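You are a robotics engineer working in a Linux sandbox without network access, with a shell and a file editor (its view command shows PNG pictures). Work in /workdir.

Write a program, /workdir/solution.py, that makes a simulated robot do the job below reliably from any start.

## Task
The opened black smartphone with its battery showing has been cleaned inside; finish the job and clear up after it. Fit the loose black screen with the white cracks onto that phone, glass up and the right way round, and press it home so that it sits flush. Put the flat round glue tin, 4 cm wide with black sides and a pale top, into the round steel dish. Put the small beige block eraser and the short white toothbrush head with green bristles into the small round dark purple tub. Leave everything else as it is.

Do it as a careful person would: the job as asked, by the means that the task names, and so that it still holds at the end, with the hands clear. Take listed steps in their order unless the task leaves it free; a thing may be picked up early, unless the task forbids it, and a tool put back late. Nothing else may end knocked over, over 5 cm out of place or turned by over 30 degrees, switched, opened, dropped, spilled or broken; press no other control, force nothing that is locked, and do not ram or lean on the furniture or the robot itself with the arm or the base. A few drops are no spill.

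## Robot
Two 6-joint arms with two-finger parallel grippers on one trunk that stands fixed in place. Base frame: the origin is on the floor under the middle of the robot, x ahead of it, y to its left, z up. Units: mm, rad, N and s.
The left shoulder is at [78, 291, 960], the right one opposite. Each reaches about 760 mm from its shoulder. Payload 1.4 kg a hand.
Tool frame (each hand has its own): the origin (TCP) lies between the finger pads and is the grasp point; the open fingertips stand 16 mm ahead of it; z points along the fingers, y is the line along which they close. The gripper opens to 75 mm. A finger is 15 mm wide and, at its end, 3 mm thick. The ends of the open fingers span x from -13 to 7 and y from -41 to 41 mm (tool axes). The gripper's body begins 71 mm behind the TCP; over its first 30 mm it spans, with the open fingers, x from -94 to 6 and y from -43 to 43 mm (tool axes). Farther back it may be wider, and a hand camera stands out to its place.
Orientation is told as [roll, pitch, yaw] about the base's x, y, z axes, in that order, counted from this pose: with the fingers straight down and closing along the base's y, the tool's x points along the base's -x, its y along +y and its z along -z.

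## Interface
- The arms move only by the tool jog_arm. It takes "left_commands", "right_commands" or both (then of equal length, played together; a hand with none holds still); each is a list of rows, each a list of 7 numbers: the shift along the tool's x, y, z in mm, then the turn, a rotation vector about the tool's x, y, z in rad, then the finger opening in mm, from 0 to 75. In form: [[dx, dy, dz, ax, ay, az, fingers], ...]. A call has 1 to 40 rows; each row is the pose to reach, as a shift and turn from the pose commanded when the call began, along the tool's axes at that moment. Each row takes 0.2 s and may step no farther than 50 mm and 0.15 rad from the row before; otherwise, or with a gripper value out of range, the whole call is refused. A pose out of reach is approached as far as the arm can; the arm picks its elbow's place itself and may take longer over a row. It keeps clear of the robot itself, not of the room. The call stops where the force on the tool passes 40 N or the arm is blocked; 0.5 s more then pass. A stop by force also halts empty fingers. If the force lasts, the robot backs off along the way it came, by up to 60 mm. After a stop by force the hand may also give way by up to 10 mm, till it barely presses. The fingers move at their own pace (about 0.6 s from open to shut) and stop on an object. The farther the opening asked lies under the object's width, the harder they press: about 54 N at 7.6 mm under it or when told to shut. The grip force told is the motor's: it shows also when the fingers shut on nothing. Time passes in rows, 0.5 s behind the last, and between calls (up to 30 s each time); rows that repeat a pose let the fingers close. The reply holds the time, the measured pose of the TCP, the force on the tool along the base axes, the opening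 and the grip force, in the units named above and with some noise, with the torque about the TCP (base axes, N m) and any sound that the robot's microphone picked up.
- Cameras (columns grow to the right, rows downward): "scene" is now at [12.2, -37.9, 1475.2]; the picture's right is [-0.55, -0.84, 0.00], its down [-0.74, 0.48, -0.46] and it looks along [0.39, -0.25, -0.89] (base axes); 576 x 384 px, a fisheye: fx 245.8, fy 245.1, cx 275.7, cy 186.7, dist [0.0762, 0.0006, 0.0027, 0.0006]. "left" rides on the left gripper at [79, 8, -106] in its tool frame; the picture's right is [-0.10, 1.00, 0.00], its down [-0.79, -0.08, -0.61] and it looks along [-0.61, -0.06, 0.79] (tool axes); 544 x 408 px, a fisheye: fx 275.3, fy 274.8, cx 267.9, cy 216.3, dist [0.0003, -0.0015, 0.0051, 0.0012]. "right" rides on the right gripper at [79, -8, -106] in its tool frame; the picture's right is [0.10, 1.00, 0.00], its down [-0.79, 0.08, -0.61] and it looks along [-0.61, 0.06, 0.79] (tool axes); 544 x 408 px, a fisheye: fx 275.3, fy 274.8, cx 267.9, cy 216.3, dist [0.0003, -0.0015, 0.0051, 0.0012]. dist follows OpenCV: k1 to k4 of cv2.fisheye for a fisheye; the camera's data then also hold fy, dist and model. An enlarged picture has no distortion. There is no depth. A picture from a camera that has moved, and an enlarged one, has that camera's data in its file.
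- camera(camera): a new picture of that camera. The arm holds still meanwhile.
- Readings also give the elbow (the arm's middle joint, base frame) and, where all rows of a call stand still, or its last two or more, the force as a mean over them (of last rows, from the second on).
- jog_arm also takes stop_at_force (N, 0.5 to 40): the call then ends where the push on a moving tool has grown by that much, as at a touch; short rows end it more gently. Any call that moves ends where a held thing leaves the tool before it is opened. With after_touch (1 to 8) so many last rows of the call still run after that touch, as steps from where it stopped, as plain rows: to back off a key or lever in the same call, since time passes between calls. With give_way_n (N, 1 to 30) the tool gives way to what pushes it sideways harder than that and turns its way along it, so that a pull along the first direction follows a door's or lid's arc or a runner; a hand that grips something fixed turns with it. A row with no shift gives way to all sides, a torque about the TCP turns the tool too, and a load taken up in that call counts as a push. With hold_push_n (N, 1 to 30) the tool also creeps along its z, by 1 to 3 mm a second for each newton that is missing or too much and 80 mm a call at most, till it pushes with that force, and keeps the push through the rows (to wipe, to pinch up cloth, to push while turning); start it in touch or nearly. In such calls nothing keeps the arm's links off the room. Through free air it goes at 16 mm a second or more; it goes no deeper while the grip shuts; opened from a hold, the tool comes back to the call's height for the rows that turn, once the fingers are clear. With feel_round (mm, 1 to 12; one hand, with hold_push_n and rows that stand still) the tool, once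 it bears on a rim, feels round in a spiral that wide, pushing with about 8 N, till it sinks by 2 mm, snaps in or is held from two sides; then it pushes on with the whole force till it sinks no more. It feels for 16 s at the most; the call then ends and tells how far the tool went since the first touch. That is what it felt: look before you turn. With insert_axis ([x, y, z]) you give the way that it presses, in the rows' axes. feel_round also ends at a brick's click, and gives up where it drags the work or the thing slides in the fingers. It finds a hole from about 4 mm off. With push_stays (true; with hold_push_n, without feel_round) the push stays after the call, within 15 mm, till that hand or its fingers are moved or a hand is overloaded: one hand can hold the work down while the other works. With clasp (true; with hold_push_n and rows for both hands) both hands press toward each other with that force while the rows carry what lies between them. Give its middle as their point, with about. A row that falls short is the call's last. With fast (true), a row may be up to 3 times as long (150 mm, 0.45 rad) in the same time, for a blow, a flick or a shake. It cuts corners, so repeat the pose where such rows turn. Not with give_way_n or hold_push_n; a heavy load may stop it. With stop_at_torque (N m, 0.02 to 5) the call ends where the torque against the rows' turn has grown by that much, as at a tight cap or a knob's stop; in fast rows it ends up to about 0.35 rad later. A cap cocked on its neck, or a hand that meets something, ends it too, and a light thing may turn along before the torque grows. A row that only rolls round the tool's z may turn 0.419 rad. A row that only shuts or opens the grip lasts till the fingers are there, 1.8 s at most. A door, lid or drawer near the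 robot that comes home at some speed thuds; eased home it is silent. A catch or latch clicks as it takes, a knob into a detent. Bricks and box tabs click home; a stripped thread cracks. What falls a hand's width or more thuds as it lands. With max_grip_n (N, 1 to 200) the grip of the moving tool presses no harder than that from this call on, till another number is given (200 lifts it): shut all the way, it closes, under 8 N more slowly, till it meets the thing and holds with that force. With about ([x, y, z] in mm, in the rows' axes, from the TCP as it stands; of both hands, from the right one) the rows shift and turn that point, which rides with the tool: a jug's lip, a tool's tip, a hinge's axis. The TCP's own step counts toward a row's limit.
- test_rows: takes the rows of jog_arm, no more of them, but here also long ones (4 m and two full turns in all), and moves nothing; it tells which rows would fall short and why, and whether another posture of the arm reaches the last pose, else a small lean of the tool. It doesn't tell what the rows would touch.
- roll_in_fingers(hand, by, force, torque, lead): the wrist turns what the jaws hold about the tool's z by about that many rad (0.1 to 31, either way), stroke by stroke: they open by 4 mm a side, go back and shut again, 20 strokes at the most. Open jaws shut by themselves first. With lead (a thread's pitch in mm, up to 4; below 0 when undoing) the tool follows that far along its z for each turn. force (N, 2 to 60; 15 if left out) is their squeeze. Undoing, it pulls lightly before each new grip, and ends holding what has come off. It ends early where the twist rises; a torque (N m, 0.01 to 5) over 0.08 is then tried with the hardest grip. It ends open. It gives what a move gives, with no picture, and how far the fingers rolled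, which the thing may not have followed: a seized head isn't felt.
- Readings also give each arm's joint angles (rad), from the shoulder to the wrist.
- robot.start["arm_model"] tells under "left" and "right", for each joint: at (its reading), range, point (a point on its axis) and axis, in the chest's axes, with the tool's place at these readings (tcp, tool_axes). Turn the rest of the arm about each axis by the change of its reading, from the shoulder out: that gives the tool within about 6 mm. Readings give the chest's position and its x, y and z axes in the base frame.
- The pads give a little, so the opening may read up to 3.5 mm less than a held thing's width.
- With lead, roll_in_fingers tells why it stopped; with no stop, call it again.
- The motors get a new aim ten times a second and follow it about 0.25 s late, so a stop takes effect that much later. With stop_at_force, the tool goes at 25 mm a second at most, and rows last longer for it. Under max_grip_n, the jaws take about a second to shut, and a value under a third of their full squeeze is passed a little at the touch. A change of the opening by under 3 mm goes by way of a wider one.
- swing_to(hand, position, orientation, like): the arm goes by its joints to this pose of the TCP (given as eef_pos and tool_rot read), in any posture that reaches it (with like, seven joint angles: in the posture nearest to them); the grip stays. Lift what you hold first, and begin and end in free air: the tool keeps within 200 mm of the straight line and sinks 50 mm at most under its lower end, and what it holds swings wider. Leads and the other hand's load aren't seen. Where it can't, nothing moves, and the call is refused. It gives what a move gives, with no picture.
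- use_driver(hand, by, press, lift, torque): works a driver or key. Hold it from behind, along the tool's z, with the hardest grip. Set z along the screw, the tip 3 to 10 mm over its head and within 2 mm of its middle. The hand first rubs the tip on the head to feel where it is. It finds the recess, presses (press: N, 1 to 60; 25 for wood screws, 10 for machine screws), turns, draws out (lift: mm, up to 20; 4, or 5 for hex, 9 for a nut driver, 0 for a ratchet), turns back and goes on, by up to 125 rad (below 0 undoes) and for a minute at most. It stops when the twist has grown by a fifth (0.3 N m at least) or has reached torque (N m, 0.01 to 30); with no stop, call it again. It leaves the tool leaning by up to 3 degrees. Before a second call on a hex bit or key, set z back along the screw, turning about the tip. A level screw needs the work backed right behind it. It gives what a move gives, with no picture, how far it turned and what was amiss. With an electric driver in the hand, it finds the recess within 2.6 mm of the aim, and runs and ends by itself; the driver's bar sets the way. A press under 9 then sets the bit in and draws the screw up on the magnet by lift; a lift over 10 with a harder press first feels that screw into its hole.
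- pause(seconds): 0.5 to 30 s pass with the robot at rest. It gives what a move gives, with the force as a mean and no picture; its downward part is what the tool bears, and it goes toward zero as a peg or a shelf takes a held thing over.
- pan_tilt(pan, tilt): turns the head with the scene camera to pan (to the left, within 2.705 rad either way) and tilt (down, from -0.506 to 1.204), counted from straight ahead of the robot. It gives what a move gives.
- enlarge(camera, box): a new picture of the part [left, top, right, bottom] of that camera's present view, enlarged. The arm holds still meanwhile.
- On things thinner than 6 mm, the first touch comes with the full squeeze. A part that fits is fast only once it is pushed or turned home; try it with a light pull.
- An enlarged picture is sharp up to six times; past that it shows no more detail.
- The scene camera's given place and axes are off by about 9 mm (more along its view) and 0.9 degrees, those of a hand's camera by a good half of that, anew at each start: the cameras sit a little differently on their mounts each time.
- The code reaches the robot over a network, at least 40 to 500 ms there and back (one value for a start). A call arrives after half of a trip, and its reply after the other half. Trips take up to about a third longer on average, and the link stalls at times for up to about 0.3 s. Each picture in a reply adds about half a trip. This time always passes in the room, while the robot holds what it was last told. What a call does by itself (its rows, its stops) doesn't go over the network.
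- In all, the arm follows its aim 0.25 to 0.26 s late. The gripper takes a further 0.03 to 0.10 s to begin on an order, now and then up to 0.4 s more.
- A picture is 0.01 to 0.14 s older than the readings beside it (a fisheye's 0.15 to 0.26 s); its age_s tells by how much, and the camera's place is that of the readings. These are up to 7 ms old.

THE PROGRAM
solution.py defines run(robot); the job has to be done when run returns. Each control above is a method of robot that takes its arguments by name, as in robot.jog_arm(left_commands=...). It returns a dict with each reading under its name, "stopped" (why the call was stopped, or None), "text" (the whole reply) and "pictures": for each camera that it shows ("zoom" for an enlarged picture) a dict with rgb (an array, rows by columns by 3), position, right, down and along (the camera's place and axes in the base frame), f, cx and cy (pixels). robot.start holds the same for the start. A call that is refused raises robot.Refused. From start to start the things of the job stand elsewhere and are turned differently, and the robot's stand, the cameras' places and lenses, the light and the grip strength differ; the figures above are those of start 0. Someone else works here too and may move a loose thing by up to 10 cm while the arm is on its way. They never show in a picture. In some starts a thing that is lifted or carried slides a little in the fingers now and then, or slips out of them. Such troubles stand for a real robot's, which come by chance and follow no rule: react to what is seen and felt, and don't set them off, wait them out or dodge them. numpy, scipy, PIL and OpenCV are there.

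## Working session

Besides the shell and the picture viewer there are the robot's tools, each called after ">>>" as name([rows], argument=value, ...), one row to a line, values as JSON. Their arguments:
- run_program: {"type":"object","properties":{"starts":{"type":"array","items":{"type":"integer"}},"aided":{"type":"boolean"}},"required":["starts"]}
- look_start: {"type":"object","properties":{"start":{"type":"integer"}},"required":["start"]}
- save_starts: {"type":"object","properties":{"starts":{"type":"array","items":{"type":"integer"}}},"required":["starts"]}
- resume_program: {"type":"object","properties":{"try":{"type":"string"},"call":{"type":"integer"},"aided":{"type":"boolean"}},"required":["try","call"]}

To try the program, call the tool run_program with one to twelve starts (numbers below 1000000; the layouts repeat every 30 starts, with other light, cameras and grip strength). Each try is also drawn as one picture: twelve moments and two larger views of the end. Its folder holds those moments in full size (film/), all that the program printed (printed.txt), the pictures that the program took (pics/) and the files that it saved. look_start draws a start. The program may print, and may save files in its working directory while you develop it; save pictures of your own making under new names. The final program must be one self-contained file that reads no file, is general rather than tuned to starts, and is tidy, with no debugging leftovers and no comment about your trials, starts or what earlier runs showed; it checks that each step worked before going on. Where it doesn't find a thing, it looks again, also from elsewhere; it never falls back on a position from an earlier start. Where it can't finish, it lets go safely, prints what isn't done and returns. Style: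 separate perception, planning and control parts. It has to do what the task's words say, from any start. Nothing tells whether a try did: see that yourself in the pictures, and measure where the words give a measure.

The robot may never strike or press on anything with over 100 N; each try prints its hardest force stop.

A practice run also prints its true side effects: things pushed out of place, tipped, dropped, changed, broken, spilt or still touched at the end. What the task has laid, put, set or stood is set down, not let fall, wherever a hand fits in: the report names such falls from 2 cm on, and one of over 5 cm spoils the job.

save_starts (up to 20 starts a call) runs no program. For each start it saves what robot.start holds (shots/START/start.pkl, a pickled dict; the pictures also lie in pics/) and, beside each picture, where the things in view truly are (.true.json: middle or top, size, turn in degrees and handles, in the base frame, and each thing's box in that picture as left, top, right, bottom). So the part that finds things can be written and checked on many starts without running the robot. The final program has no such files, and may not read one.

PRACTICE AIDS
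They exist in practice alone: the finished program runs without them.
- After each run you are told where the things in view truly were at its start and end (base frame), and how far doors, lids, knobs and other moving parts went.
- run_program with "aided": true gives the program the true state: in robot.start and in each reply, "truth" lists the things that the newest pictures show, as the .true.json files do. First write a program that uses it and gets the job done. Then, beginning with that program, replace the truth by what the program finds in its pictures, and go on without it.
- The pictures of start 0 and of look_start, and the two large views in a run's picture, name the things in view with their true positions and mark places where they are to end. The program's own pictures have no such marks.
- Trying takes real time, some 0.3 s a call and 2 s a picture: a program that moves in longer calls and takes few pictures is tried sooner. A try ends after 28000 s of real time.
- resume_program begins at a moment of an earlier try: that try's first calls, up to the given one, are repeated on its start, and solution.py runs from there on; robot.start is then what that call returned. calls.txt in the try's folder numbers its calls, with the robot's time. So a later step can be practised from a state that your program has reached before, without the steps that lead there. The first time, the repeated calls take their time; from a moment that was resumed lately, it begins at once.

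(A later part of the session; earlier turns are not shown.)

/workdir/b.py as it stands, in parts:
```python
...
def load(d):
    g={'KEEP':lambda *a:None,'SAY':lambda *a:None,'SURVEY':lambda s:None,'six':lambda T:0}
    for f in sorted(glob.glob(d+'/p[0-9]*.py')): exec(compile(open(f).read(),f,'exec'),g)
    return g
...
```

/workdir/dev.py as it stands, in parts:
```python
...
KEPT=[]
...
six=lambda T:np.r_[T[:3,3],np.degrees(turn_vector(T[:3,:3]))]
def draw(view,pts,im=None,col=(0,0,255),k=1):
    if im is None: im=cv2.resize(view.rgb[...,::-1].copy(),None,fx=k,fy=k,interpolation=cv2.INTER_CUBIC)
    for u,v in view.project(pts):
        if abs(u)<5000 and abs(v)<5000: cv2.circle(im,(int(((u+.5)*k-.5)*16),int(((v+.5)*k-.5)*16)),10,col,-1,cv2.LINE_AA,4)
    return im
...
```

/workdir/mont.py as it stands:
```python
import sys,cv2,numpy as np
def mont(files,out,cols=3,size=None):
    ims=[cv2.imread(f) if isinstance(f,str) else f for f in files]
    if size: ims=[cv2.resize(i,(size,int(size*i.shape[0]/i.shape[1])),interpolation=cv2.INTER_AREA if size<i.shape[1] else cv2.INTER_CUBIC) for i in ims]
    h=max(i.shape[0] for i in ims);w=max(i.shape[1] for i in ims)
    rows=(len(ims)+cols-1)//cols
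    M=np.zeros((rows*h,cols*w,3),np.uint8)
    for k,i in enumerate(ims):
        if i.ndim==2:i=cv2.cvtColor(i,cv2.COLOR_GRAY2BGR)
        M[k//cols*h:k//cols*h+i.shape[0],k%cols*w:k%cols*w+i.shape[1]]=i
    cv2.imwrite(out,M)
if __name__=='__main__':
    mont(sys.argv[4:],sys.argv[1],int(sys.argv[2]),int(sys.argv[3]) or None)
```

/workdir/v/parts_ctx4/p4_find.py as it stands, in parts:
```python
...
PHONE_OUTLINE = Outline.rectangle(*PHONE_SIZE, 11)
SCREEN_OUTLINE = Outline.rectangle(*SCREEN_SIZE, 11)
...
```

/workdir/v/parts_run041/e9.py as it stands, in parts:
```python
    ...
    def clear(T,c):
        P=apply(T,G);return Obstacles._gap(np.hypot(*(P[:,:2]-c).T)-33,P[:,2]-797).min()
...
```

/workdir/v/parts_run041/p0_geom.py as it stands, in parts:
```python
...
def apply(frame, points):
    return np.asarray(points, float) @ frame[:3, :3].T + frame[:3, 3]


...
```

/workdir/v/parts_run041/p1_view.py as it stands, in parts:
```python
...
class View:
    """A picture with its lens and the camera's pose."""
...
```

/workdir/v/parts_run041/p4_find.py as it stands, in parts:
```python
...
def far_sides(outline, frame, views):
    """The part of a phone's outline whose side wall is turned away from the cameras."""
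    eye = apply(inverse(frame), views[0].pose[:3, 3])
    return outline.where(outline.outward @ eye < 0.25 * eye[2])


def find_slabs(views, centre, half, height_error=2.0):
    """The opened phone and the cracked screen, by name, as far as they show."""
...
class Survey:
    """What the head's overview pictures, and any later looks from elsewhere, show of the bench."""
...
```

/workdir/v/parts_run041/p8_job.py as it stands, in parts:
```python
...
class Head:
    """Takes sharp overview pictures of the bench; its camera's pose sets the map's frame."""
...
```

```bash
cd /workdir; grep -n "^MAT\|^DISH\|^TUB\|^TIN\|^PHONE\|^SCREEN\|^FINGER\|^ERASER\|^BRUSH" parts/p*.py
```

```text
parts/p3_locate.py:7:MAT = 763.0
parts/p3_locate.py:12:FINGER_BACK = [(-4.8, 16), (-12.7, 8), (-22.5, -5), (-32.0, -20), (-42.0, -35)]
parts/p3_locate.py:13:FINGER_SIDE = [(2.9, 14), (7.6, -12.9), (12.5, -25), (20.8, -45)]
parts/p3_locate.py:14:FINGER_FRONT, FINGER_END, FINGER_BEVEL = 7.0, 16.0, 0.45
parts/p4_find.py:7:PHONE_SIZE, PHONE_TOP = (157.8, 72.35), MAT + 7
parts/p4_find.py:8:SCREEN_SIZE, SCREEN_TOP = (155.8, 70.2), MAT + 3.3
parts/p4_find.py:9:TIN_WIDTH, TIN_LID, TIN_HEIGHT = 42.0, 38.5, 11.0
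parts/p4_find.py:10:TUB_RADIUS, TUB_FLOOR, TUB_RIM = 33.0, MAT + 5, MAT + 34
parts/p4_find.py:11:DISH_RADIUS, DISH_FLOOR, DISH_RIM = 74.5, MAT + 21, MAT + 49
parts/p4_find.py:12:ERASER_WIDTH, ERASER_HEIGHT = 24.0, 9.0
parts/p4_find.py:13:BRUSH_LENGTH, BRUSH_NECK = 63.0, 7.0
parts/p6_plan.py:114:BRUSH_BODY = np.vstack([grid(np.linspace(-31, 3, 8), [-3.5, 3.5], [-3.5, 3.5]), grid([7, 19, 31], [-6, 6], [-3.5, 9])])
```

```bash
cd /workdir
cat parts/p1_view.py parts/p2_outline.py parts/p3_locate.py
```

```text
# ======================================================================
# Perception: cameras
# ======================================================================

class View:
    """A picture with its lens and the camera's pose."""

    def __init__(self, picture):
        self.rgb = np.asarray(picture["rgb"], np.uint8)
        self.focal = np.array([picture["f"], picture.get("fy", picture["f"])], float)
        self.dist = picture.get("dist") if picture.get("model") == "fisheye" else None
        self.centre = np.array([picture["cx"], picture["cy"]], float) - (0 if self.dist is None else 0.5)
        axes = np.array([picture["right"], picture["down"], picture["along"]], float).T
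        self.pose = pose(Rotation.from_matrix(axes).as_matrix(), picture["position"])
        self.usable = np.ones(self.rgb.shape[:2], np.uint8)

    def counted_from(self, frame):
        """The same view, with its pose told in the axes of another pose."""
        view = copy.copy(self)
        view.pose = inverse(frame) @ self.pose
        return view

    def _bend(self, angle):
        return 1 + sum(k * angle ** (2 * i + 2) for i, k in enumerate(self.dist))

    def pixels(self, local):
        """Pixels of points given in the camera's own axes."""
        if self.dist is None:
            flat = local[..., :2] / np.maximum(local[..., 2:], 1e-3)
        else:
            radius = np.maximum(np.hypot(local[..., 0], local[..., 1]), 1e-9)
            angle = np.arctan2(radius, local[..., 2])
            flat = local[..., :2] * (angle * self._bend(angle) / radius)[..., None]
        return flat * self.focal + self.centre

    def project(self, points):
        return self.pixels(apply(inverse(self.pose), points))

    def rays(self, pixels):
        """Unit directions of pixels in the camera's own axes."""
        flat = (np.asarray(pixels, float) - self.centre) / self.focal
        radius = np.maximum(np.linalg.norm(flat, axis=-1, keepdims=True), 1e-9)
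        if self.dist is None:
            angle = np.arctan(radius)
        else:
            angle = radius
            for _ in range(12):
                angle = radius / self._bend(angle)
        return np.concatenate([flat / radius * np.sin(angle), np.cos(angle)], axis=-1)

    def on_plane(self, pixels, z):
        rays = self.rays(pixels) @ self.pose[:3, :3].T
        return self.pose[:3, 3] + rays * ((z - self.pose[2, 3]) / rays[..., 2])[..., None]

    def sees(self, pixels):
        height, width = self.usable.shape
        u, v = np.round(np.clip(pixels, -1, 1e4)).astype(int).T
        inside = (u > 0) & (u < width - 1) & (v > 0) & (v < height - 1)
        return inside & (self.usable[np.clip(v, 0, height - 1), np.clip(u, 0, width - 1)] > 0)

    def colours(self, pixels):
        where = [pixels[..., 1], pixels[..., 0]]
        return np.stack([map_coordinates(self.rgb[..., c], where, order=1, mode="nearest", output=float)
                         for c in range(3)], axis=-1)


class Plan:
    """The bench as seen from straight above: views laid out on the level plane at height z."""

    def __init__(self, views, centre, half, z, grain):
        self.z, self.grain = z, grain
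        half = np.broadcast_to(half, 2)
        self.origin = np.asarray(centre[:2], float) - half
        columns, rows = np.round(2 * half / grain).astype(int)
        self.points = self.places(np.stack(np.meshgrid(np.arange(columns), np.arange(rows)), axis=-1))
        total, weights = np.zeros((rows, columns, 3), np.float32), np.zeros((rows, columns), np.float32)
        for view in views:
            pixels = view.project(self.points).astype(np.float32)
            inside = cv2.distanceTransform(np.pad(view.usable, 1), cv2.DIST_L2, 3)[1:-1, 1:-1]
            weight = cv2.remap(np.clip(inside - 2, 0, 25), pixels, None, cv2.INTER_LINEAR)
            spans = np.linalg.norm(np.diff(pixels, axis=1), axis=2)[weight[:, 1:] > 0]
            span = np.median(spans) if len(spans) else 0
            rgb = cv2.GaussianBlur(view.rgb, (0, 0), 0.4 * span) if span > 1.3 else view.rgb
            total += cv2.remap(rgb, pixels, None, cv2.INTER_LINEAR) * weight[..., None]
            weights += weight
        self.seen = weights > 0
        self.rgb = total / np.maximum(weights, 1e-6)[..., None]

    def places(self, cells):
        flat = self.origin + np.asarray(cells, float) * self.grain
        return np.concatenate([flat, np.full(flat.shape[:-1] + (1,), self.z)], axis=-1)

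    def cells(self, points):
        return (np.asarray(points, float)[..., :2] - self.origin) / self.grain


# ======================================================================
# Perception: fitting known outlines to edges
# ======================================================================

class Outline:
    """Points along a thing's visible edges, with the way along and the way out at each."""

    def __init__(self, points, along, outward):
        self.points, self.along, self.outward = (np.asarray(a, float) for a in (points, along, outward))

    @classmethod
    def polyline(cls, corners, outward, spacing=1.5):
        points, along = [], []
        for a, b in zip(np.asarray(corners, float), np.asarray(corners, float)[1:]):
            count = max(1, int(np.linalg.norm(b - a) / spacing))
            points += [a + (b - a) * (i + 0.5) / count for i in range(count)]
            along += [(b - a) / np.linalg.norm(b - a)] * count
        return cls(points, along, [outward] * len(points))

    @classmethod
    def ellipse(cls, length, width, count=96):
        angle = np.linspace(0, 2 * np.pi, count, endpoint=False)
        c, s, zero = np.cos(angle), np.sin(angle), np.zeros(count)
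        return cls(np.c_[c * length / 2, s * width / 2, zero], np.c_[-s, c, zero], np.c_[c, s, zero])

    @classmethod
    def rectangle(cls, length, width, corner):
        """A rectangle with rounded corners."""
        a, b = length / 2, width / 2
        arcs = cls.ellipse(2 * corner, 2 * corner, 64)
        arcs.points += np.sign(arcs.outward + 1e-9) * [a - corner, b - corner, 0]
        parts = [arcs]
        for sign in (1, -1):
            parts.append(cls.polyline([(corner - a, sign * b, 0), (a - corner, sign * b, 0)], (0, sign, 0), 2.0))
            parts.append(cls.polyline([(sign * a, corner - b, 0), (sign * a, b - corner, 0)], (sign, 0, 0), 1.0))
        return cls.joined(parts)

    @classmethod
    def joined(cls, parts):
        return cls(*(np.vstack([getattr(p, name) for p in parts]) for name in ("points", "along", "outward")))

    def where(self, keep):
        return Outline(self.points[keep], self.along[keep], self.outward[keep])


@dataclass
class Edges:
    """What a view shows near each point of an outline."""

    pixels: np.ndarray
    normals: np.ndarray
    scale: np.ndarray     # pixels to a mm, along the normal
    noise: np.ndarray     # in pixels
    seen: np.ndarray
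    found: np.ndarray


def find_edges(view, outline, frame, reach, outside):
    """Seeks the edge within reach mm of an outline at a pose; outside rates colours higher beyond the thing."""
    spot = view.project(apply(frame, outline.points))
    along = view.project(apply(frame, outline.points + 0.2 * outline.along)) - spot
    along /= np.linalg.norm(along, axis=1, keepdims=True) + 1e-9
    normal = along[:, ::-1] * [1, -1]
    scale = 5 * np.sum(normal * (view.project(apply(frame, outline.points + 0.2 * outline.outward)) - spot), axis=1)
    normal *= np.where(scale < 0, -1, 1)[:, None]
    away = np.linalg.norm(apply(frame, outline.points) - view.pose[:3, 3], axis=1).mean()
    reach = max(2.0, reach * view.focal[0] / away)
    offsets = np.arange(-reach - 3, reach + 3.01, 0.5)
    lines = spot[:, None] + offsets[:, None] * normal[:, None]
    colours = np.mean([view.colours(lines + side * along[:, None]) for side in (-1.2, 0, 1.2)], axis=0)
    slope = gaussian_filter1d(outside(colours), 2.0, axis=1, order=1)
    nearness = np.where(np.abs(offsets) <= reach, 1 - 0.5 * (offsets / reach) ** 2, 0)
    best = np.clip(np.argmax(slope * nearness, axis=1), 1, len(offsets) - 2)
    rows = np.arange(len(best))
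    before, peak, after = slope[rows, best - 1], slope[rows, best], slope[rows, best + 1]
    shift = np.clip(0.5 * (before - after) / np.minimum(before - 2 * peak + after, -1e-6), -1, 1)
    edge = spot + (offsets[best] + 0.5 * shift)[:, None] * normal
    seen = view.sees(spot) & view.sees(edge)
    return Edges(edge, normal, np.abs(scale), np.full(len(edge), max(0.4, 0.1 * reach)), seen, seen & (peak > 1.5))


def robust_fit(misses, change, spread):
    """Refines the numbers that make misses, counted in their own errors, small; wild ones hardly count."""
    for _ in range(4):
        weight = 1 / (3 * (1 + (misses(change) / 2) ** 2))
        change = least_squares(lambda x: np.r_[misses(x) * weight, x / spread], change, x_scale=spread, max_nfev=3).x
    return change


def fit_outline(sightings, frame, spread, reaches, outside):
    """Moves a thing's pose till its outline lies on the edges in (view, outline) pairs.

    spread says how far the pose may be off, as a shift and turn in the thing's own axes;
    reaches are the search widths in mm. Returns the pose and the share of the outline found.
    """
    change, share = np.zeros(6), 0.0
    for reach in reaches:
        edges = [find_edges(view, outline, frame @ step(change), reach, outside) for view, outline in sightings]
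        noise = np.concatenate([edge.noise[edge.found] for edge in edges])
        if len(noise) < 12:
            return frame, 0.0

        def misses(six):
            spots = [view.project(apply(frame @ step(six), outline.points)) for view, outline in sightings]
            return np.concatenate([np.sum((spot - edge.pixels) * edge.normals, axis=1)[edge.found]
                                   for spot, edge in zip(spots, edges)])

        change = robust_fit(lambda six: misses(six) / noise, change, np.asarray(spread, float))
        share = float(np.sum(np.abs(misses(change)) < 1.2) / sum(edge.seen.sum() for edge in edges))
    return frame @ step(change), share


def brightness(colours):
    return colours.mean(axis=-1)


def cyanness(colours):
    return (colours[..., 1] + colours[..., 2]) / 2 - colours[..., 0]


# ======================================================================
# Perception: where a hand truly is
# ======================================================================

MAT = 763.0
CLUTTER = MAT + 4.0

# Silhouette of a finger in the tool's axes: (x, z) along the back edge of its
# pad, and (thickness, z) along the outer edge of its front.
FINGER_BACK = [(-4.8, 16), (-12.7, 8), (-22.5, -5), (-32.0, -20), (-42.0, -35)]
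FINGER_SIDE = [(2.9, 14), (7.6, -12.9), (12.5, -25), (20.8, -45)]
FINGER_FRONT, FINGER_END, FINGER_BEVEL = 7.0, 16.0, 0.45


def finger_outline(opening):
    parts = []
    for side in (1, -1):
        pad = side * (opening / 2 + FINGER_BEVEL)
        back = [(FINGER_FRONT - 2, pad, FINGER_END)] + [(x, pad, z) for x, z in FINGER_BACK]
        outer = [(FINGER_FRONT, side * (opening / 2 + y), z) for y, z in FINGER_SIDE]
        end = [(FINGER_FRONT - 1.05, side * (opening / 2 + y), FINGER_END) for y in (0.3, 2.2)]
        parts += [Outline.polyline(back, (0, -side, 0)), Outline.polyline(outer, (0, side, 0)),
                  Outline.polyline(end, (0, 0, 1), 0.3)]
    return Outline.joined(parts)


def blank(view, points, margin=4):
    """Marks the hull of points, given in the camera's axes, as not showing the bench."""
    edges = np.vstack([np.linspace(a, b, 6) for a in points for b in points])
    if view.dist is None:
        edges = edges[edges[:, 2] > 8]
    hull = cv2.convexHull(np.clip(view.pixels(edges), -5000, 5000).astype(np.int32))
    cv2.fillConvexPoly(view.usable, hull, 0)
    cv2.polylines(view.usable, [hull], True, 0, max(1, int(margin * view.focal[0] / 140)))


def blank_gripper(view, mount, opening):
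    """Blanks the fingers and the gripper's body in a hand camera's view; mount is the camera in the tool."""
    solids = [[(x, y, z) for x in (-94, 6) for y in (-75, 75) for z in (-68, -90)]]
    for side in (1, -1):
        sections = [[(x, side * (opening / 2 + y), z) for x in (FINGER_FRONT, back) for y in (0, thickness)]
                    for z, back, thickness in ((16, -13, 3), (-13, -28, 8), (-70, -84, 32))]
        solids += [low + high for low, high in zip(sections, sections[1:])]
    for solid in solids:
        blank(view, apply(inverse(mount), solid))
    if view.dist is not None:
        height, width = view.usable.shape
        u, v = np.meshgrid(np.arange(width), np.arange(height))
        view.usable[np.hypot(u - view.centre[0], v - view.centre[1]) > view.focal[0]] = 0


def flattened(plan):
    """A plan's colours with slow changes of light taken out."""
    seen = plan.seen.astype(np.float32)
    root = np.sqrt(plan.rgb + 4) * seen[..., None]
    blur = 6 / plan.grain
    mean = cv2.GaussianBlur(root, (0, 0), blur) / (cv2.GaussianBlur(seen, (0, 0), blur) + 1e-4)[..., None]
    return cv2.GaussianBlur((root - mean) * seen[..., None], (0, 0), 0.7)


class BenchMap:
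    """The head camera's plan of the bench, against which hand cameras find their true pose."""

    GRAIN = 0.7

    def __init__(self, views, centre, half):
        self.eye = views[0].pose[:3, 3]
        self.plan = Plan(views, centre, half, CLUTTER, self.GRAIN)
        self.detail = flattened(self.plan)

    def _matches(self, view, reach, patch, count):
        """Pairs of a pixel in the view and the place on the map that looks the same."""
        ahead = view.pose[:3, 3] + 0.4 * (view.pose[2, 3] - MAT) * view.pose[:3, 2]
        local = Plan([view], ahead, min(260, 130 + 0.6 * (view.pose[2, 3] - MAT)), CLUTTER, self.GRAIN)
        detail = flattened(local)
        half, reach = int(patch / self.GRAIN), int(reach / self.GRAIN) + 1
        clear = cv2.erode(local.seen.astype(np.uint8), np.ones((2 * half + 3,) * 2, np.uint8), borderValue=0)
        corners = cv2.goodFeaturesToTrack(detail.sum(axis=2), count, 0.002, 0.8 * half, mask=clear, blockSize=half)
        pixels, places = [], []
        for u, v in np.zeros((0, 2), int) if corners is None else corners.reshape(-1, 2).astype(int):
            place = local.places((u, v))
            a, b = np.round(self.plan.cells(place)).astype(int)
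            left, top = max(a - half - reach, 0), max(b - half - reach, 0)
            window = self.detail[top:max(b + half + reach + 1, 0), left:max(a + half + reach + 1, 0)]
            if min(window.shape[:2]) < 2 * half + 4:
                continue
            template = detail[v - half:v + half + 1, u - half:u + half + 1]
            score = cv2.matchTemplate(window, template, cv2.TM_CCOEFF_NORMED)
            j, i = np.unravel_index(np.argmax(score), score.shape)
            if score[j, i] < 0.55 or not (0 < i < score.shape[1] - 1 and 0 < j < score.shape[0] - 1):
                continue
            near = score[j - 1:j + 2, i - 1:i + 2]
            slope = np.array([near[1, 2] - near[1, 0], near[2, 1] - near[0, 1]]) / 2
            twist = (near[2, 2] - near[2, 0] - near[0, 2] + near[0, 0]) / 4
            bend = np.array([[near[1, 2] - 2 * near[1, 1] + near[1, 0], twist],
                             [twist, near[2, 1] - 2 * near[1, 1] + near[0, 1]]])
            if np.linalg.eigvalsh(bend)[1] > -0.004:
                continue
            cell = np.array([left + i + half, top + j + half]) - np.clip(np.linalg.solve(bend, slope), -1, 1)
            pixels.append(view.project(place))
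            places.append(self.plan.places(cell))
        return np.array(pixels).reshape(-1, 2), np.array(places).reshape(-1, 3)

    def _misses(self, camera, rays, places):
        """How far matches miss across their line of parallax, and the height that explains the rest."""
        rays = rays @ camera[:3, :3].T
        slopes = rays[:, :2] / rays[:, 2:]
        miss = camera[:2, 3] + slopes * (CLUTTER - camera[2, 3]) - places[:, :2]
        parallax = (places[:, :2] - self.eye[:2]) / (CLUTTER - self.eye[2]) - slopes
        size = np.linalg.norm(parallax, axis=1) + 1e-6
        across = (miss[:, 0] * parallax[:, 1] - miss[:, 1] * parallax[:, 0]) / size
        return across, np.sum(miss * parallax, axis=1) / size, size

    def locate(self, view, rough):
        """The true pose of a hand's view, or None where too few matches agree; rough allows for large errors."""
        view, start = copy.copy(view), view.pose
        spread = np.array([20, 20, 10, 0.06, 0.06, 0.06] if rough else [4, 4, 3, 0.015, 0.015, 0.015])
        for reach, patch, noise in ((70 if rough else 18, 16, 2.0), (9, 10, 0.7), (6, 7, 0.3)):
            pixels, places = self._matches(view, reach, patch, 120 if reach > 10 else 300)
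            if reach > 10 and len(pixels) >= 8:
                seen = view.on_plane(pixels, CLUTTER)[:, :2].copy()
                keep = cv2.estimateAffine2D(seen, places[:, :2].copy(), ransacReprojThreshold=5.0)[1].ravel() > 0
                pixels, places = pixels[keep], places[keep]
            if len(pixels) < 8:
                return None
            rays = view.rays(pixels)

            def scaled(change):
                across, along, size = self._misses(start @ step(change), rays, places)
                return np.r_[across / noise, along / np.hypot(noise, 2.5 * size), change / spread]

            guess = inverse(start) @ view.pose
            fit = least_squares(scaled, np.r_[guess[:3, 3], turn_vector(guess[:3, :3])], x_scale=spread, loss="soft_l1")
            fit = least_squares(scaled, fit.x, x_scale=spread, loss="cauchy")
            view.pose = start @ step(fit.x)
        agreeing = np.sum(np.abs(fit.fun[:-6]).reshape(2, -1).max(axis=0) < 2)
        SAY('locate', agreeing, six(inverse(start) @ view.pose))  #dbg
        return view.pose if agreeing >= 60 else None
```

```bash
cd /workdir; cat parts/p4_find.py
```

```text
# ======================================================================
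# Perception: finding the things of the job
# ======================================================================

PHONE_SIZE, PHONE_TOP = (157.8, 72.35), MAT + 7
SCREEN_SIZE, SCREEN_TOP = (155.8, 70.2), MAT + 3.3
TIN_WIDTH, TIN_LID, TIN_HEIGHT = 42.0, 38.5, 11.0
TUB_RADIUS, TUB_FLOOR, TUB_RIM = 33.0, MAT + 5, MAT + 34
DISH_RADIUS, DISH_FLOOR, DISH_RIM = 74.5, MAT + 21, MAT + 49
ERASER_WIDTH, ERASER_HEIGHT = 24.0, 9.0
BRUSH_LENGTH, BRUSH_NECK = 63.0, 7.0
HOLDERS = {"tin": "dish", "eraser": "tub", "brush": "tub"}
RADII = {"dish": DISH_RADIUS, "tub": TUB_RADIUS}

SLABS = (SCREEN_SIZE, 9.0), (PHONE_SIZE, 10.0)
SLAB_OUTLINES = SCREEN_OUTLINE, PHONE_OUTLINE = [Outline.rectangle(*size, corner) for size, corner in SLABS]
SLIDING, TUMBLING = np.array([8, 8, 1e-3, 1e-5, 1e-5, 1e-5]), np.array([8, 8, 8, 0.2, 0.2, 1e-5])


def ramp(values, low, high):
    return np.clip((values - low) / (high - low), 0, 1).astype(np.float32)


def disc_kernel(size):
    return cv2.getStructuringElement(cv2.MORPH_ELLIPSE, (size, size))


def colour_cast(views):
    """The colour of grey things and the brightness of the mat in some views."""
    pixels = np.vstack([view.rgb[::3, ::3][view.usable[::3, ::3] > 0] for view in views]).astype(float)
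    high, low = pixels.max(axis=1), pixels.min(axis=1)
    grey = pixels[(high - low < 0.22 * high) & (high > 45) & (high < 240)]
    tint = np.median(grey / grey.mean(axis=1, keepdims=True), axis=0) if len(grey) > 200 else np.ones(3)
    mat = pixels[pixels[:, 0] < 0.55 * pixels[:, 1], 1]
    return tint * (np.percentile(mat, 65) if len(mat) > 200 else 150.0)


class Tones(Plan):
    """A plan that tells, from 0 to 1, how much each spot looks like each material."""

    def __init__(self, views, centre, half, z, grain):
        super().__init__(views, centre, half, z, grain)
        rgb = self.rgb / colour_cast(views)
        red, green, blue = np.moveaxis(rgb / (rgb.max(axis=2, keepdims=True) + 0.12), 2, 0)
        self.value = rgb.mean(axis=2).astype(np.float32)
        self.bench = ramp(blue - red, 0.2, 0.38)
        self.dark = ramp(self.value, 0.55, 0.35)
        self.pale = ramp(self.value, 0.65, 0.9) * ramp(blue - red, 0.25, 0.12)
        self.purple = ramp((red + blue) / 2 - green, 0.02, 0.07) * self.dark
        self.green = ramp(green - np.maximum(red, blue), 0.01, 0.09)
        self.orange = ramp(red - blue, 0.25, 0.4) * ramp(red - green, 0.08, 0.18)
        yellow = (red + green) / 2 - blue
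        self.beige = (ramp(yellow, 0.02, 0.06) * ramp(yellow, 0.34, 0.24) * ramp(np.abs(red - green), 0.13, 0.07)
                      * ramp(self.value, 0.25, 0.4))
        self.glare = ramp(self.rgb[..., 1], 220, 240) * (1 - self.bench)
        fine, coarse = (cv2.GaussianBlur(np.log(self.value + 0.15), (0, 0), blur / grain) for blur in (0.6, 1.8))
        self.busy = ramp(np.abs(fine - coarse), 0.02, 0.06)

    def mean(self, tone, shape, frame):
        """The mean of a tone over a shape that lies at a pose."""
        local = apply(inverse(frame), self.points)
        inside = shape(local[..., 0], local[..., 1]) & self.seen
        return float(tone[inside].mean()) if inside.any() else 0.0

    def search(self, parts, size, yaws=(0.0,), count=1):
        """The poses at which most of each (tone, shape) part shows that tone, best first, with their scores."""
        steps = np.arange(-int(size / self.grain), int(size / self.grain) + 1) * self.grain
        x, y = np.meshgrid(steps, steps)
        seen = self.seen.astype(np.float32)
        tones = [tone * seen + 0.4 * (1 - seen) for tone, _ in parts]
        best, best_yaw = np.zeros(seen.shape, np.float32), np.zeros(seen.shape)
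        for yaw in yaws:
            score = 1.0
            for tone, (_, shape) in zip(tones, parts):
                kernel = shape(x * np.cos(yaw) + y * np.sin(yaw), y * np.cos(yaw) - x * np.sin(yaw)).astype(np.float32)
                score = score * cv2.filter2D(tone, -1, kernel / kernel.sum(), borderType=cv2.BORDER_REPLICATE)
            best_yaw[score > best] = yaw
            best = np.maximum(best, score)
        found = []
        for _ in range(count):
            v, u = np.unravel_index(np.argmax(best), best.shape)
            found.append((level(*self.places((u, v)), best_yaw[v, u]), float(best[v, u])))
            cv2.circle(best, (int(u), int(v)), int(0.4 * size / self.grain), 0, -1)
        return found


def ring(inner, outer):
    return lambda x, y: (np.hypot(x, y) >= inner) & (np.hypot(x, y) <= outer)


def arc(inner, outer, quarter):
    return lambda x, y: ring(inner, outer)(x, y) & (np.abs(wrap(np.arctan2(y, x) - quarter * np.pi / 2)) <= np.pi / 4)


def patch(back, front, right, left):
    return lambda x, y: (x >= back) & (x <= front) & (y >= right) & (y <= left)


def border(size, inner, outer):
    """A band along the edge of a rectangle with round corners; distances count outward."""
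    def shape(x, y):
        distance = box_distance(x, y, size[0] - 18, size[1] - 18) - 9
        return (distance >= inner) & (distance <= outer)
    return shape


def box_distance(x, y, length, width):
    x, y = np.abs(x) - length / 2, np.abs(y) - width / 2
    return np.hypot(np.maximum(x, 0), np.maximum(y, 0)) + np.minimum(np.maximum(x, y), 0)


def corners(frame, size):
    return apply(frame, [(a * size[0] / 2, b * size[1] / 2, 0) for a in (-1, 1) for b in (-1, 1)])


def laid_flat(frame, z):
    return level(*frame[:2, 3], z, yaw_of(frame))


def slab_kind(views, frame):
    """Tells the opened phone from the cracked screen, and turns the pose so that x points to its top end."""
    tones = Tones(views, frame[:3, 3], 90, frame[2, 3], 0.6)
    if tones.mean(tones.bench, border(SCREEN_SIZE, -5, -2), frame) > 0.22:
        return None, frame
    flipped = frame @ level(0, 0, 0, np.pi)
    left, right = (tones.mean(tones.busy, patch(-62, 62, 6, 28), f) for f in (frame, flipped))
    if min(left, right) > 0.3:
        low, high = (tones.mean(tones.orange, patch(-75, -50, -32, 32), f) for f in (frame, flipped))
        return "phone" if max(low, high) > 0.02 else None, frame if low > high else flipped
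    cracked = max(left, right) > max(0.1, 6 * min(left, right))
    return "screen" if cracked else None, frame if left > right else flipped


def far_sides(outline, frame, views):
    """The part of a phone's outline whose side wall is turned away from the cameras."""
    eye = apply(inverse(frame), views[0].pose[:3, 3])
    return outline.where(outline.outward @ eye < 0.25 * eye[2])


def find_slabs(views, centre, half, height_error=2.0):
    """The opened phone and the cracked screen, by name, as far as they show."""
    tones = Tones(views, centre, half, PHONE_TOP - 2, 1.5)
    parts = [(1 - tones.bench, border(SCREEN_SIZE, -4, 0)), (1 - tones.bench, border(SCREEN_SIZE, -40, -4)),
             (tones.bench, border(SCREEN_SIZE, 1, 5))]
    found = {}
    for frame, score in tones.search(parts, 92, np.radians(np.arange(0, 180, 3)), 5):
        kind, frame = slab_kind(views, frame)
        if kind is None or kind in found or score < 0.35:
            continue
        outline = far_sides(PHONE_OUTLINE if kind == "phone" else SCREEN_OUTLINE, frame, views)
        frame, share = fit_outline([(view, outline) for view in views], frame,
                                   np.array([5, 5, height_error, 0.004, 0.004, 0.05]), (6, 3, 1.5, 1.5), cyanness)
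        KEEP('slab', kind, score, share)  #dbg
        if share > 0.7:
            found[kind] = frame
    return found


def find_screen_on(views, phone):
    """The screen's rough pose where it covers some of the phone, or None."""
    tones = Tones(views, phone[:3, 3], 190, PHONE_TOP + 1, 1.5)
    under = border(PHONE_SIZE, -np.inf, 2)(*np.moveaxis(apply(inverse(phone), tones.points), 2, 0)[:2])
    parts = [(1 - tones.bench, border(SCREEN_SIZE, -4, 0)), (1 - tones.bench, border(SCREEN_SIZE, -40, -4)),
             (np.maximum(tones.bench, 0.9 * under).astype(np.float32), border(SCREEN_SIZE, 1, 5))]
    for frame, score in tones.search(parts, 92, np.radians(np.arange(0, 180, 3)), 4):
        kind, frame = slab_kind(views, frame)
        if kind == "screen" and score > 0.35:
            return frame
    return None


def beyond(frame, slab, eye, rays):
    """How far rays from an eye pass outside of the top face of the screen or the phone."""
    (length, width), corner = slab
    eye, rays = apply(inverse(frame), eye), rays @ frame[:3, :3]
    x, y, _ = (eye - rays * eye[2] / rays[:, 2:]).T
    return box_distance(x, y, length - 2 * corner, width - 2 * corner) - corner


def fit_pair(views, frames, spreads, reaches):
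    """Fits the poses of the screen and the phone to their joint silhouette, in views from one place.

    Returns the two poses, and for each the share of its own part of the silhouette that was found;
    that share is nought if its ends are missing.
    """
    change, eye = np.zeros(12), views[0].pose[:3, 3]
    moved = lambda twelve: [frames[0] @ step(twelve[:6]), frames[1] @ step(twelve[6:])]
    gaps = lambda twelve, rays: np.array([beyond(frame, slab, eye, rays) for frame, slab in zip(moved(twelve), SLABS)])
    for reach in reaches:
        edges = [(view, find_edges(view, outline, frame, reach, cyanness))
                 for frame, outline in zip(moved(change), SLAB_OUTLINES) for view in views]
        rays = np.vstack([view.rays(edge.pixels) @ view.pose[:3, :3].T for view, edge in edges])
        scale, noise, seen, found = (np.concatenate([getattr(edge, name) for _, edge in edges])
                                     for name in ("scale", "noise", "seen", "found"))
        if found.sum() < 12:
            return frames, [0.0, 0.0]
        weight = (scale / noise)[found]
        change = robust_fit(lambda x: gaps(x, rays[found]).min(axis=0) * weight, change, np.ravel(spreads))
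    owner = np.repeat([0, 1], [len(views) * len(outline.points) for outline in SLAB_OUTLINES])
    expected = np.vstack([apply(frame, outline.points) - eye
                          for frame, outline in zip(moved(change), SLAB_OUTLINES) for _ in views])
    exposed = seen & (gaps(change, expected).max(axis=0) > 0.3) & (gaps(change, expected).min(axis=0) > -0.01)
    agrees = found & (np.abs(gaps(change, rays).min(axis=0)) * scale < 1.5)
    at_end = np.concatenate([np.abs(outline.outward[:, 0]) > 0.9 for outline in SLAB_OUTLINES for _ in views])
    share = lambda part: np.sum(agrees & part) / max(part.sum(), 12)
    parts = [exposed & (owner == i) for i in (0, 1)]
    return moved(change), [share(part) * ((part & at_end).sum() < 20 or share(part & at_end) > 0.3) for part in parts]


def lid_search(views, centre, half, z):
    """The best level pose for the tin's lid, a pale disc in a dark ring; its score; and the edges of pale blobs."""
    tones = Tones(views, centre, half, z, 0.8)
    brightest = cv2.dilate(cv2.GaussianBlur(tones.value, (0, 0), 0.8), np.ones((9, 9)))
    shade = ramp(1 - tones.value / (brightest + 0.01), 0.15, 0.4)
    lid = ramp(tones.value, 0.5, 0.75) * (1 - tones.bench) * (1 - shade)
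    parts = [(lid, ring(0, 13)), (lid, ring(14, 18))] + [(shade, arc(19.7, 21.1, k)) for k in range(4)]
    blobs = cv2.morphologyEx((lid > 0.5).astype(np.uint8), cv2.MORPH_OPEN, disc_kernel(15))
    edges = [tones.places(edge[::3, 0]) for edge in cv2.findContours(blobs, cv2.RETR_LIST, cv2.CHAIN_APPROX_NONE)[0]
             if 450 < cv2.contourArea(edge) * tones.grain ** 2 < 2400]
    return *tones.search(parts, 24)[0], edges


def disc_behind(eye, points, radius):
    """The pose of the disc whose edge, seen from an eye, passes through some points."""
    start = pose(None, points.mean(axis=0))
    slab = (2 * radius, 2 * radius), radius
    change = robust_fit(lambda six: 2 * beyond(start @ step(six), slab, eye, points - eye), np.zeros(6), TUMBLING)
    return start @ step(change)


def find_lid(views, centre, half, z):
    """The tin's lid, at the height z unless it is clearly slanted or raised."""
    eye, found = views[0].pose[:3, 3], []
    level_lid, _, edges = lid_search(views, centre, half, z)
    lid = [(view, Outline.ellipse(TIN_LID, TIN_LID, 64)) for view in views]
    for frame in [level_lid] + [disc_behind(eye, edge, TIN_LID / 2 - 0.4) for edge in edges]:
        frame = fit_outline(lid, frame, TUMBLING, (3, 1.5, 1), lambda colours: -brightness(colours))[0]
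        found.append((frame, lid_search([view.counted_from(frame) for view in views], (0, 0), 30, 0)[1]))
    frame, score = max(found, key=lambda option: option[1])
    if np.linalg.norm(frame[2, :2]) < 0.1:
        frame = pose(None, frame[:3, 3])
    lowest = z + TIN_WIDTH / 2 * np.linalg.norm(frame[2, :2])
    if frame[2, 3] < lowest + 0.035 * np.linalg.norm(frame[:3, 3] - eye):
        frame = slid(frame, eye, lowest)
    return frame, score


def find_underside(views, centre, half, z):
    """The bottom of a tin that lies upside down: a plain disc with an edge all round."""
    tones = Tones(views, centre, half, z, 0.8)
    fine = cv2.GaussianBlur(np.log(tones.rgb + 20), (0, 0), 0.7)
    edge = ramp(cv2.morphologyEx(fine, cv2.MORPH_GRADIENT, disc_kernel(3)).max(axis=2), 0.07, 0.18)
    plain = (1 - edge) * (1 - tones.bench)
    parts = [(plain, ring(0, 14)), (plain, ring(16, 18.5))] + [(edge, arc(20.4, 21.6, k)) for k in range(4)]
    return tones.search(parts, 24)[0]


def find_tub(views, centre, half, z):
    """The middle of the tub's rim."""
    tones = Tones(views, centre, half, z, 1.0)
    parts = [(tones.purple, ring(29, 32.5)), (1 - tones.purple, ring(33.5, 37)), (1 - tones.bench, ring(0, 29))]
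    frame, score = tones.search(parts, 40)[0]
    rim = far_sides(Outline.ellipse(2 * TUB_RADIUS, 2 * TUB_RADIUS), frame, views)
    return fit_outline([(view, rim) for view in views], frame, SLIDING, (7, 3, 1.5), cyanness)[0], score


def find_dish(views, centre, half, z):
    """The middle of the dish's rim."""
    tones = Tones(views, centre, half, z, 1.0)
    steel = 1 - tones.bench
    parts = [(steel, ring(DISH_RADIUS - 7, DISH_RADIUS - 1)), (steel, ring(0, DISH_RADIUS - 7)),
             (1 - steel, ring(DISH_RADIUS + 1, DISH_RADIUS + 6)), (tones.busy, ring(DISH_RADIUS - 2, DISH_RADIUS + 1))]
    return tones.search(parts, DISH_RADIUS + 8)[0]


def find_eraser(views, centre, half, z):
    """The middle of the eraser's top: a beige blob that ends on all sides; near a known place it may be washed out."""
    tones = Tones(views, centre, half, z, 0.8)
    beige = np.maximum(tones.beige, tones.glare) if np.max(half) < 50 else tones.beige
    disc = disc_kernel(13)
    solid = cv2.morphologyEx(cv2.GaussianBlur(beige, (0, 0), 0.8), cv2.MORPH_OPEN, disc)
    parts = [(solid, ring(0, 6)), (solid, ring(6, 10)), (0.5 + 0.5 * tones.bench, ring(15, 22))]
    frame, score = tones.search(parts + [(1 - solid, arc(17, 21, k)) for k in range(4)], 24)[0]
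    lit = ramp(tones.value / (tones.mean(tones.value, ring(0, 5), frame) + 0.01), 0.65, 0.8)
    top = cv2.morphologyEx(np.minimum(solid, cv2.GaussianBlur(lit, (0, 0), 1.0)), cv2.MORPH_OPEN, disc)
    for _ in range(3):
        weight = (ramp(top, 0.2, 0.5) + 1e-6) * (np.linalg.norm(tones.points - frame[:3, 3], axis=-1) < 17)
        frame = pose(None, np.tensordot(weight, tones.points, 2) / weight.sum())
    KEEP('etop', np.dstack([tones.rgb, 255 * top]) if np.max(half) < 100 else None)  #dbg
    return frame, score


def find_eraser_on_edge(views, centre, half, z):
    """An eraser that stands on its edge, whose lit top is a beige bar; the pose lies at the usual height z."""
    tones = Tones(views, centre, half, MAT + ERASER_WIDTH, 0.8)
    brightest = cv2.dilate(cv2.GaussianBlur(tones.value * (tones.beige > 0.5), (0, 0), 1.0), np.ones((15, 15)))
    lit = tones.beige * ramp(tones.value / (brightest + 0.01), 0.6, 0.8)
    ends = lambda x, y: patch(15, 20, -4, 4)(np.abs(x), y)
    parts = [(lit, patch(-8, 8, -3.5, 0)), (lit, patch(-8, 8, 0, 3.5)), (1 - lit, patch(-10, 10, 5.5, 9)),
             (1 - lit, patch(-10, 10, -9, -5.5)), (1 - lit, ends), (tones.bench, ring(15, 22))]
    frame, score = tones.search(parts, 24, np.radians(np.arange(0, 180, 10)))[0]
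    return level(*frame[:2, 3], z), score


def brush_search(views, centre, half, z, parts_in):
    """The middle of the brush, by the parts that parts_in(tones) lists; x runs from the neck's end to the bristles."""
    yaws = np.radians(np.arange(0, 360, 10))
    for grain in (1.2, 0.5):
        tones = Tones(views, centre, half, z, grain)
        frame, score = tones.search(parts_in(tones), 38, yaws)[0]
        centre, half, yaws = frame[:3, 3], 45, yaw_of(frame) + np.radians(np.arange(-8, 9, 2))
    return frame, score


def beside_neck(x, y):
    return patch(-27, -2, 4.5, 8)(x, np.abs(y))


def find_brush(views, centre, half, z):
    """A brush with its bristles up."""
    return brush_search(views, centre, half, z, lambda tones: [
        (tones.pale, patch(-27, 3, -2.8, 2.8)), (1 - tones.pale, beside_neck),
        (tones.green, patch(9, 28, -6.5, 6.5)), (1 - tones.pale, patch(-35, -30, -3, 3))])


def find_brush_by_neck(views, centre, half, z):
    """A brush that has rolled over, by its neck and the green ring at that end."""
    return brush_search(views, centre, half, z, lambda tones: [
        (tones.pale, patch(-25, 3, -2.8, 2.8)), (tones.bench, beside_neck),
        (np.maximum(1 - tones.bench, tones.green), patch(9, 28, -4, 4)),
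        (cv2.dilate(tones.green, disc_kernel(2 * round(2 / tones.grain) + 1)), patch(-32, -28, -3, 3))])


# For each thing: its finder, its usual height and the least score; and the same for a thing that has fallen over.
FINDERS = {"tin": (find_lid, MAT + TIN_HEIGHT, 0.3), "eraser": (find_eraser, MAT + ERASER_HEIGHT, 0.3),
           "brush": (find_brush, MAT + BRUSH_NECK / 2, 0.35), "tub": (find_tub, TUB_RIM, 0.25),
           "dish": (find_dish, DISH_RIM, 0.17)}
FALLEN_FINDERS = {"tin": (find_underside, 0.2), "eraser": (find_eraser_on_edge, 0.5),
                  "brush": (find_brush_by_neck, 0.75)}


def find(name, views, centre, half, z=None, may_have_fallen=lambda frame: True):
    """The pose of a thing within half of centre, or None; z is the height to expect, if not its usual one."""
    finder, usual, least = FINDERS[name]
    z = usual if z is None else z
    frame, score = finder(views, centre, half, z)
    KEEP('find', name, frame, score)  #dbg
    if score < least + 0.15 and name in FALLEN_FINDERS:
        finder, sure = FALLEN_FINDERS[name]
        fallen, fallen_score = finder(views, centre, half, z)
        KEEP('find', 'fallen_' + name, fallen, fallen_score)  #dbg
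        if fallen_score > sure and may_have_fallen(fallen):
            return fallen
    return frame if score > least else None


def triangulate(frame, eye, other, other_eye, noise):
    """Sets a sighting's height right by another one; noise is its error along the thing, across it and in height.

    Returns the new pose, and by how many times their error the two sightings still differ.
    """
    slope, other_slope = ((f[:3, 3] - e) / (f[2, 3] - e[2]) for f, e in ((frame, eye), (other, other_eye)))
    shift = slid(other, other_eye, frame[2, 3])[:3, 3] - frame[:3, 3]
    parallax, gap = ((frame[:3, :3].T @ v)[:2] / noise[:2] for v in (slope - other_slope, shift))
    rise = np.clip(parallax @ gap / (parallax @ parallax + noise[2] ** -2), -3, 16)
    return slid(frame, eye, frame[2, 3] + rise), float(np.linalg.norm(gap - rise * parallax))


def bare(view, frame, radius):
    """The share of a disc round a pose that shows nothing but the mat."""
    tones = Tones([view], frame[:3, 3], radius + 4, frame[2, 3], 1.0)
    SAY('bare', round(tones.mean(tones.bench, ring(0, radius), frame), 2))  #dbg
    return tones.mean(tones.bench, ring(0, radius), frame)


def shows_inside(views, name, holder):
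    """Whether a thing shows inside the dish or the tub whose rim is at the pose holder."""
    if name == "tin":
        tin = find("tin", views, holder[:3, 3], DISH_RADIUS, DISH_FLOOR + TIN_HEIGHT)
        return tin is not None and apart(tin, holder) < DISH_RADIUS - TIN_WIDTH / 2
    tones = Tones(views, holder[:3, 3], TUB_RADIUS + 4, holder[2, 3], 0.6)
    tone, least = (tones.beige, 0.03) if name == "eraser" else (tones.green * ramp(tones.value, 0.15, 0.3), 0.01)
    share = tones.mean(cv2.morphologyEx(tone, cv2.MORPH_OPEN, np.ones((3, 3))), ring(0, TUB_RADIUS - 2), holder)
    KEEP('find', 'in_' + name, None, 10 * share)  #dbg
    return share > least


class Survey:
    """What the head's overview pictures, and any later looks from elsewhere, show of the bench."""

    CENTRE, HALF = (510, 0), (250, 330)

    def __init__(self, views, first=None):
        self.map = BenchMap(views, self.CENTRE, self.HALF)
        self.tones = Tones(views, self.CENTRE, self.HALF, CLUTTER, 1.0)
        self.changes = np.abs(self.tones.rgb - (first or self).tones.rgb).max(axis=2) > 40
        self.things, self.eyes, self.stowed = {}, {}, set()
        self.add(views)

    def has_changed(self, frame):
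        """Whether the bench looks different at a pose than it did in the first survey."""
        SAY('changed', round(self.tones.mean(self.changes, ring(0, 12), frame), 2))  #dbg
        return self.tones.mean(self.changes, ring(0, 12), frame) > 0.2

    def add(self, views):
        """Seeks the things that have not been found yet in views from one place."""
        self.newest = views
        eye, slabs = views[0].pose[:3, 3], find_slabs(views, self.CENTRE, self.HALF)
        levels = {"phone": PHONE_TOP, "screen": SCREEN_TOP if "phone" in slabs else PHONE_TOP + 2}
        found = {name: slid(frame, eye, levels[name]) for name, frame in slabs.items()}
        found.update({name: find(name, views, self.CENTRE, self.HALF, may_have_fallen=self.has_changed)
                      for name in FINDERS if name not in self.things})
        for name, frame in found.items():
            if frame is not None and name not in self.things:
                self.things[name], self.eyes[name] = frame, eye
        self.stowed |= {name for name, holder in HOLDERS.items()
                        if holder in self.things and shows_inside(views, name, self.things[holder])}

    def lies_outside(self, name):
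        """Whether a thing has been found on the bench, clear of its holder."""
        holder = HOLDERS[name]
        if name in self.stowed or not {name, holder} <= set(self.things):
            return False
        rim = self.things[holder]
        return apart(slid(self.things[name], self.eyes[name], rim[2, 3]), rim) > RADII[holder] - 5
```

```bash
cd /workdir; cat > t13.py <<'E'
from dev import *
import json,re,os
from PIL import Image
def raw_tiles(run):
    fs=sorted(glob.glob(run+'/pics/*_scene.json'))
    n=int(os.path.basename(fs[1])[:3])
    zs=[f for f in sorted(glob.glob(run+'/pics/*_zoom.json')) if int(os.path.basename(f)[:3])>n][:6]
    def V(f):
        d=json.load(open(f));d['rgb']=np.array(Image.open(f[:-5]+'.png').convert('RGB'));return View(d)
    wide=V(fs[1]);vs=[V(f) for f in zs]
    for v in vs: v.pose=wide.pose
    return wide,vs
if __name__=='__main__':
    ims=[]
    for run in sys.argv[1:]:
        wide,vs=raw_tiles('runs/'+run)
        KEPT.clear()
        s=find_slabs(vs,Survey.CENTRE,Survey.HALF,12)
        print(run,{k:six(F).round(1) for k,F in s.items()},[k for k in KEPT if k[0]=='slab'])
        v=vs[1];im=None
        for k,F in s.items():
            im=draw(v,apply(F,far_sides(PHONE_OUTLINE if k=='phone' else SCREEN_OUTLINE,F,vs).points),im,k=2)
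        ims.append(im)
    mont(ims,'v/m.png',2)
E
python3 t13.py 042_start61 042_start60
```

```text
042_start61 {'screen': array([402.1, -39.6, 787.3,   0. ,  -0.1,  88.4]), 'phone': array([494.6, -42.1, 769.9,   0.1,  -0.1,  86.7])} [('slab', 'screen', 0.7438434958457947, 0.9674681753889675), ('slab', 'phone', 0.48359379172325134, 0.7131474103585658)]
042_start60 {'screen': array([389.5, -30.6, 785. ,   0.1,  -0.1,  88.5]), 'phone': array([465.7, -34. , 789.7,   0.2,  -0.3,  86.9])} [('slab', 'screen', 0.7959443926811218, 0.989345509893455), ('slab', 'phone', 0.48826661705970764, 1.0)]
```

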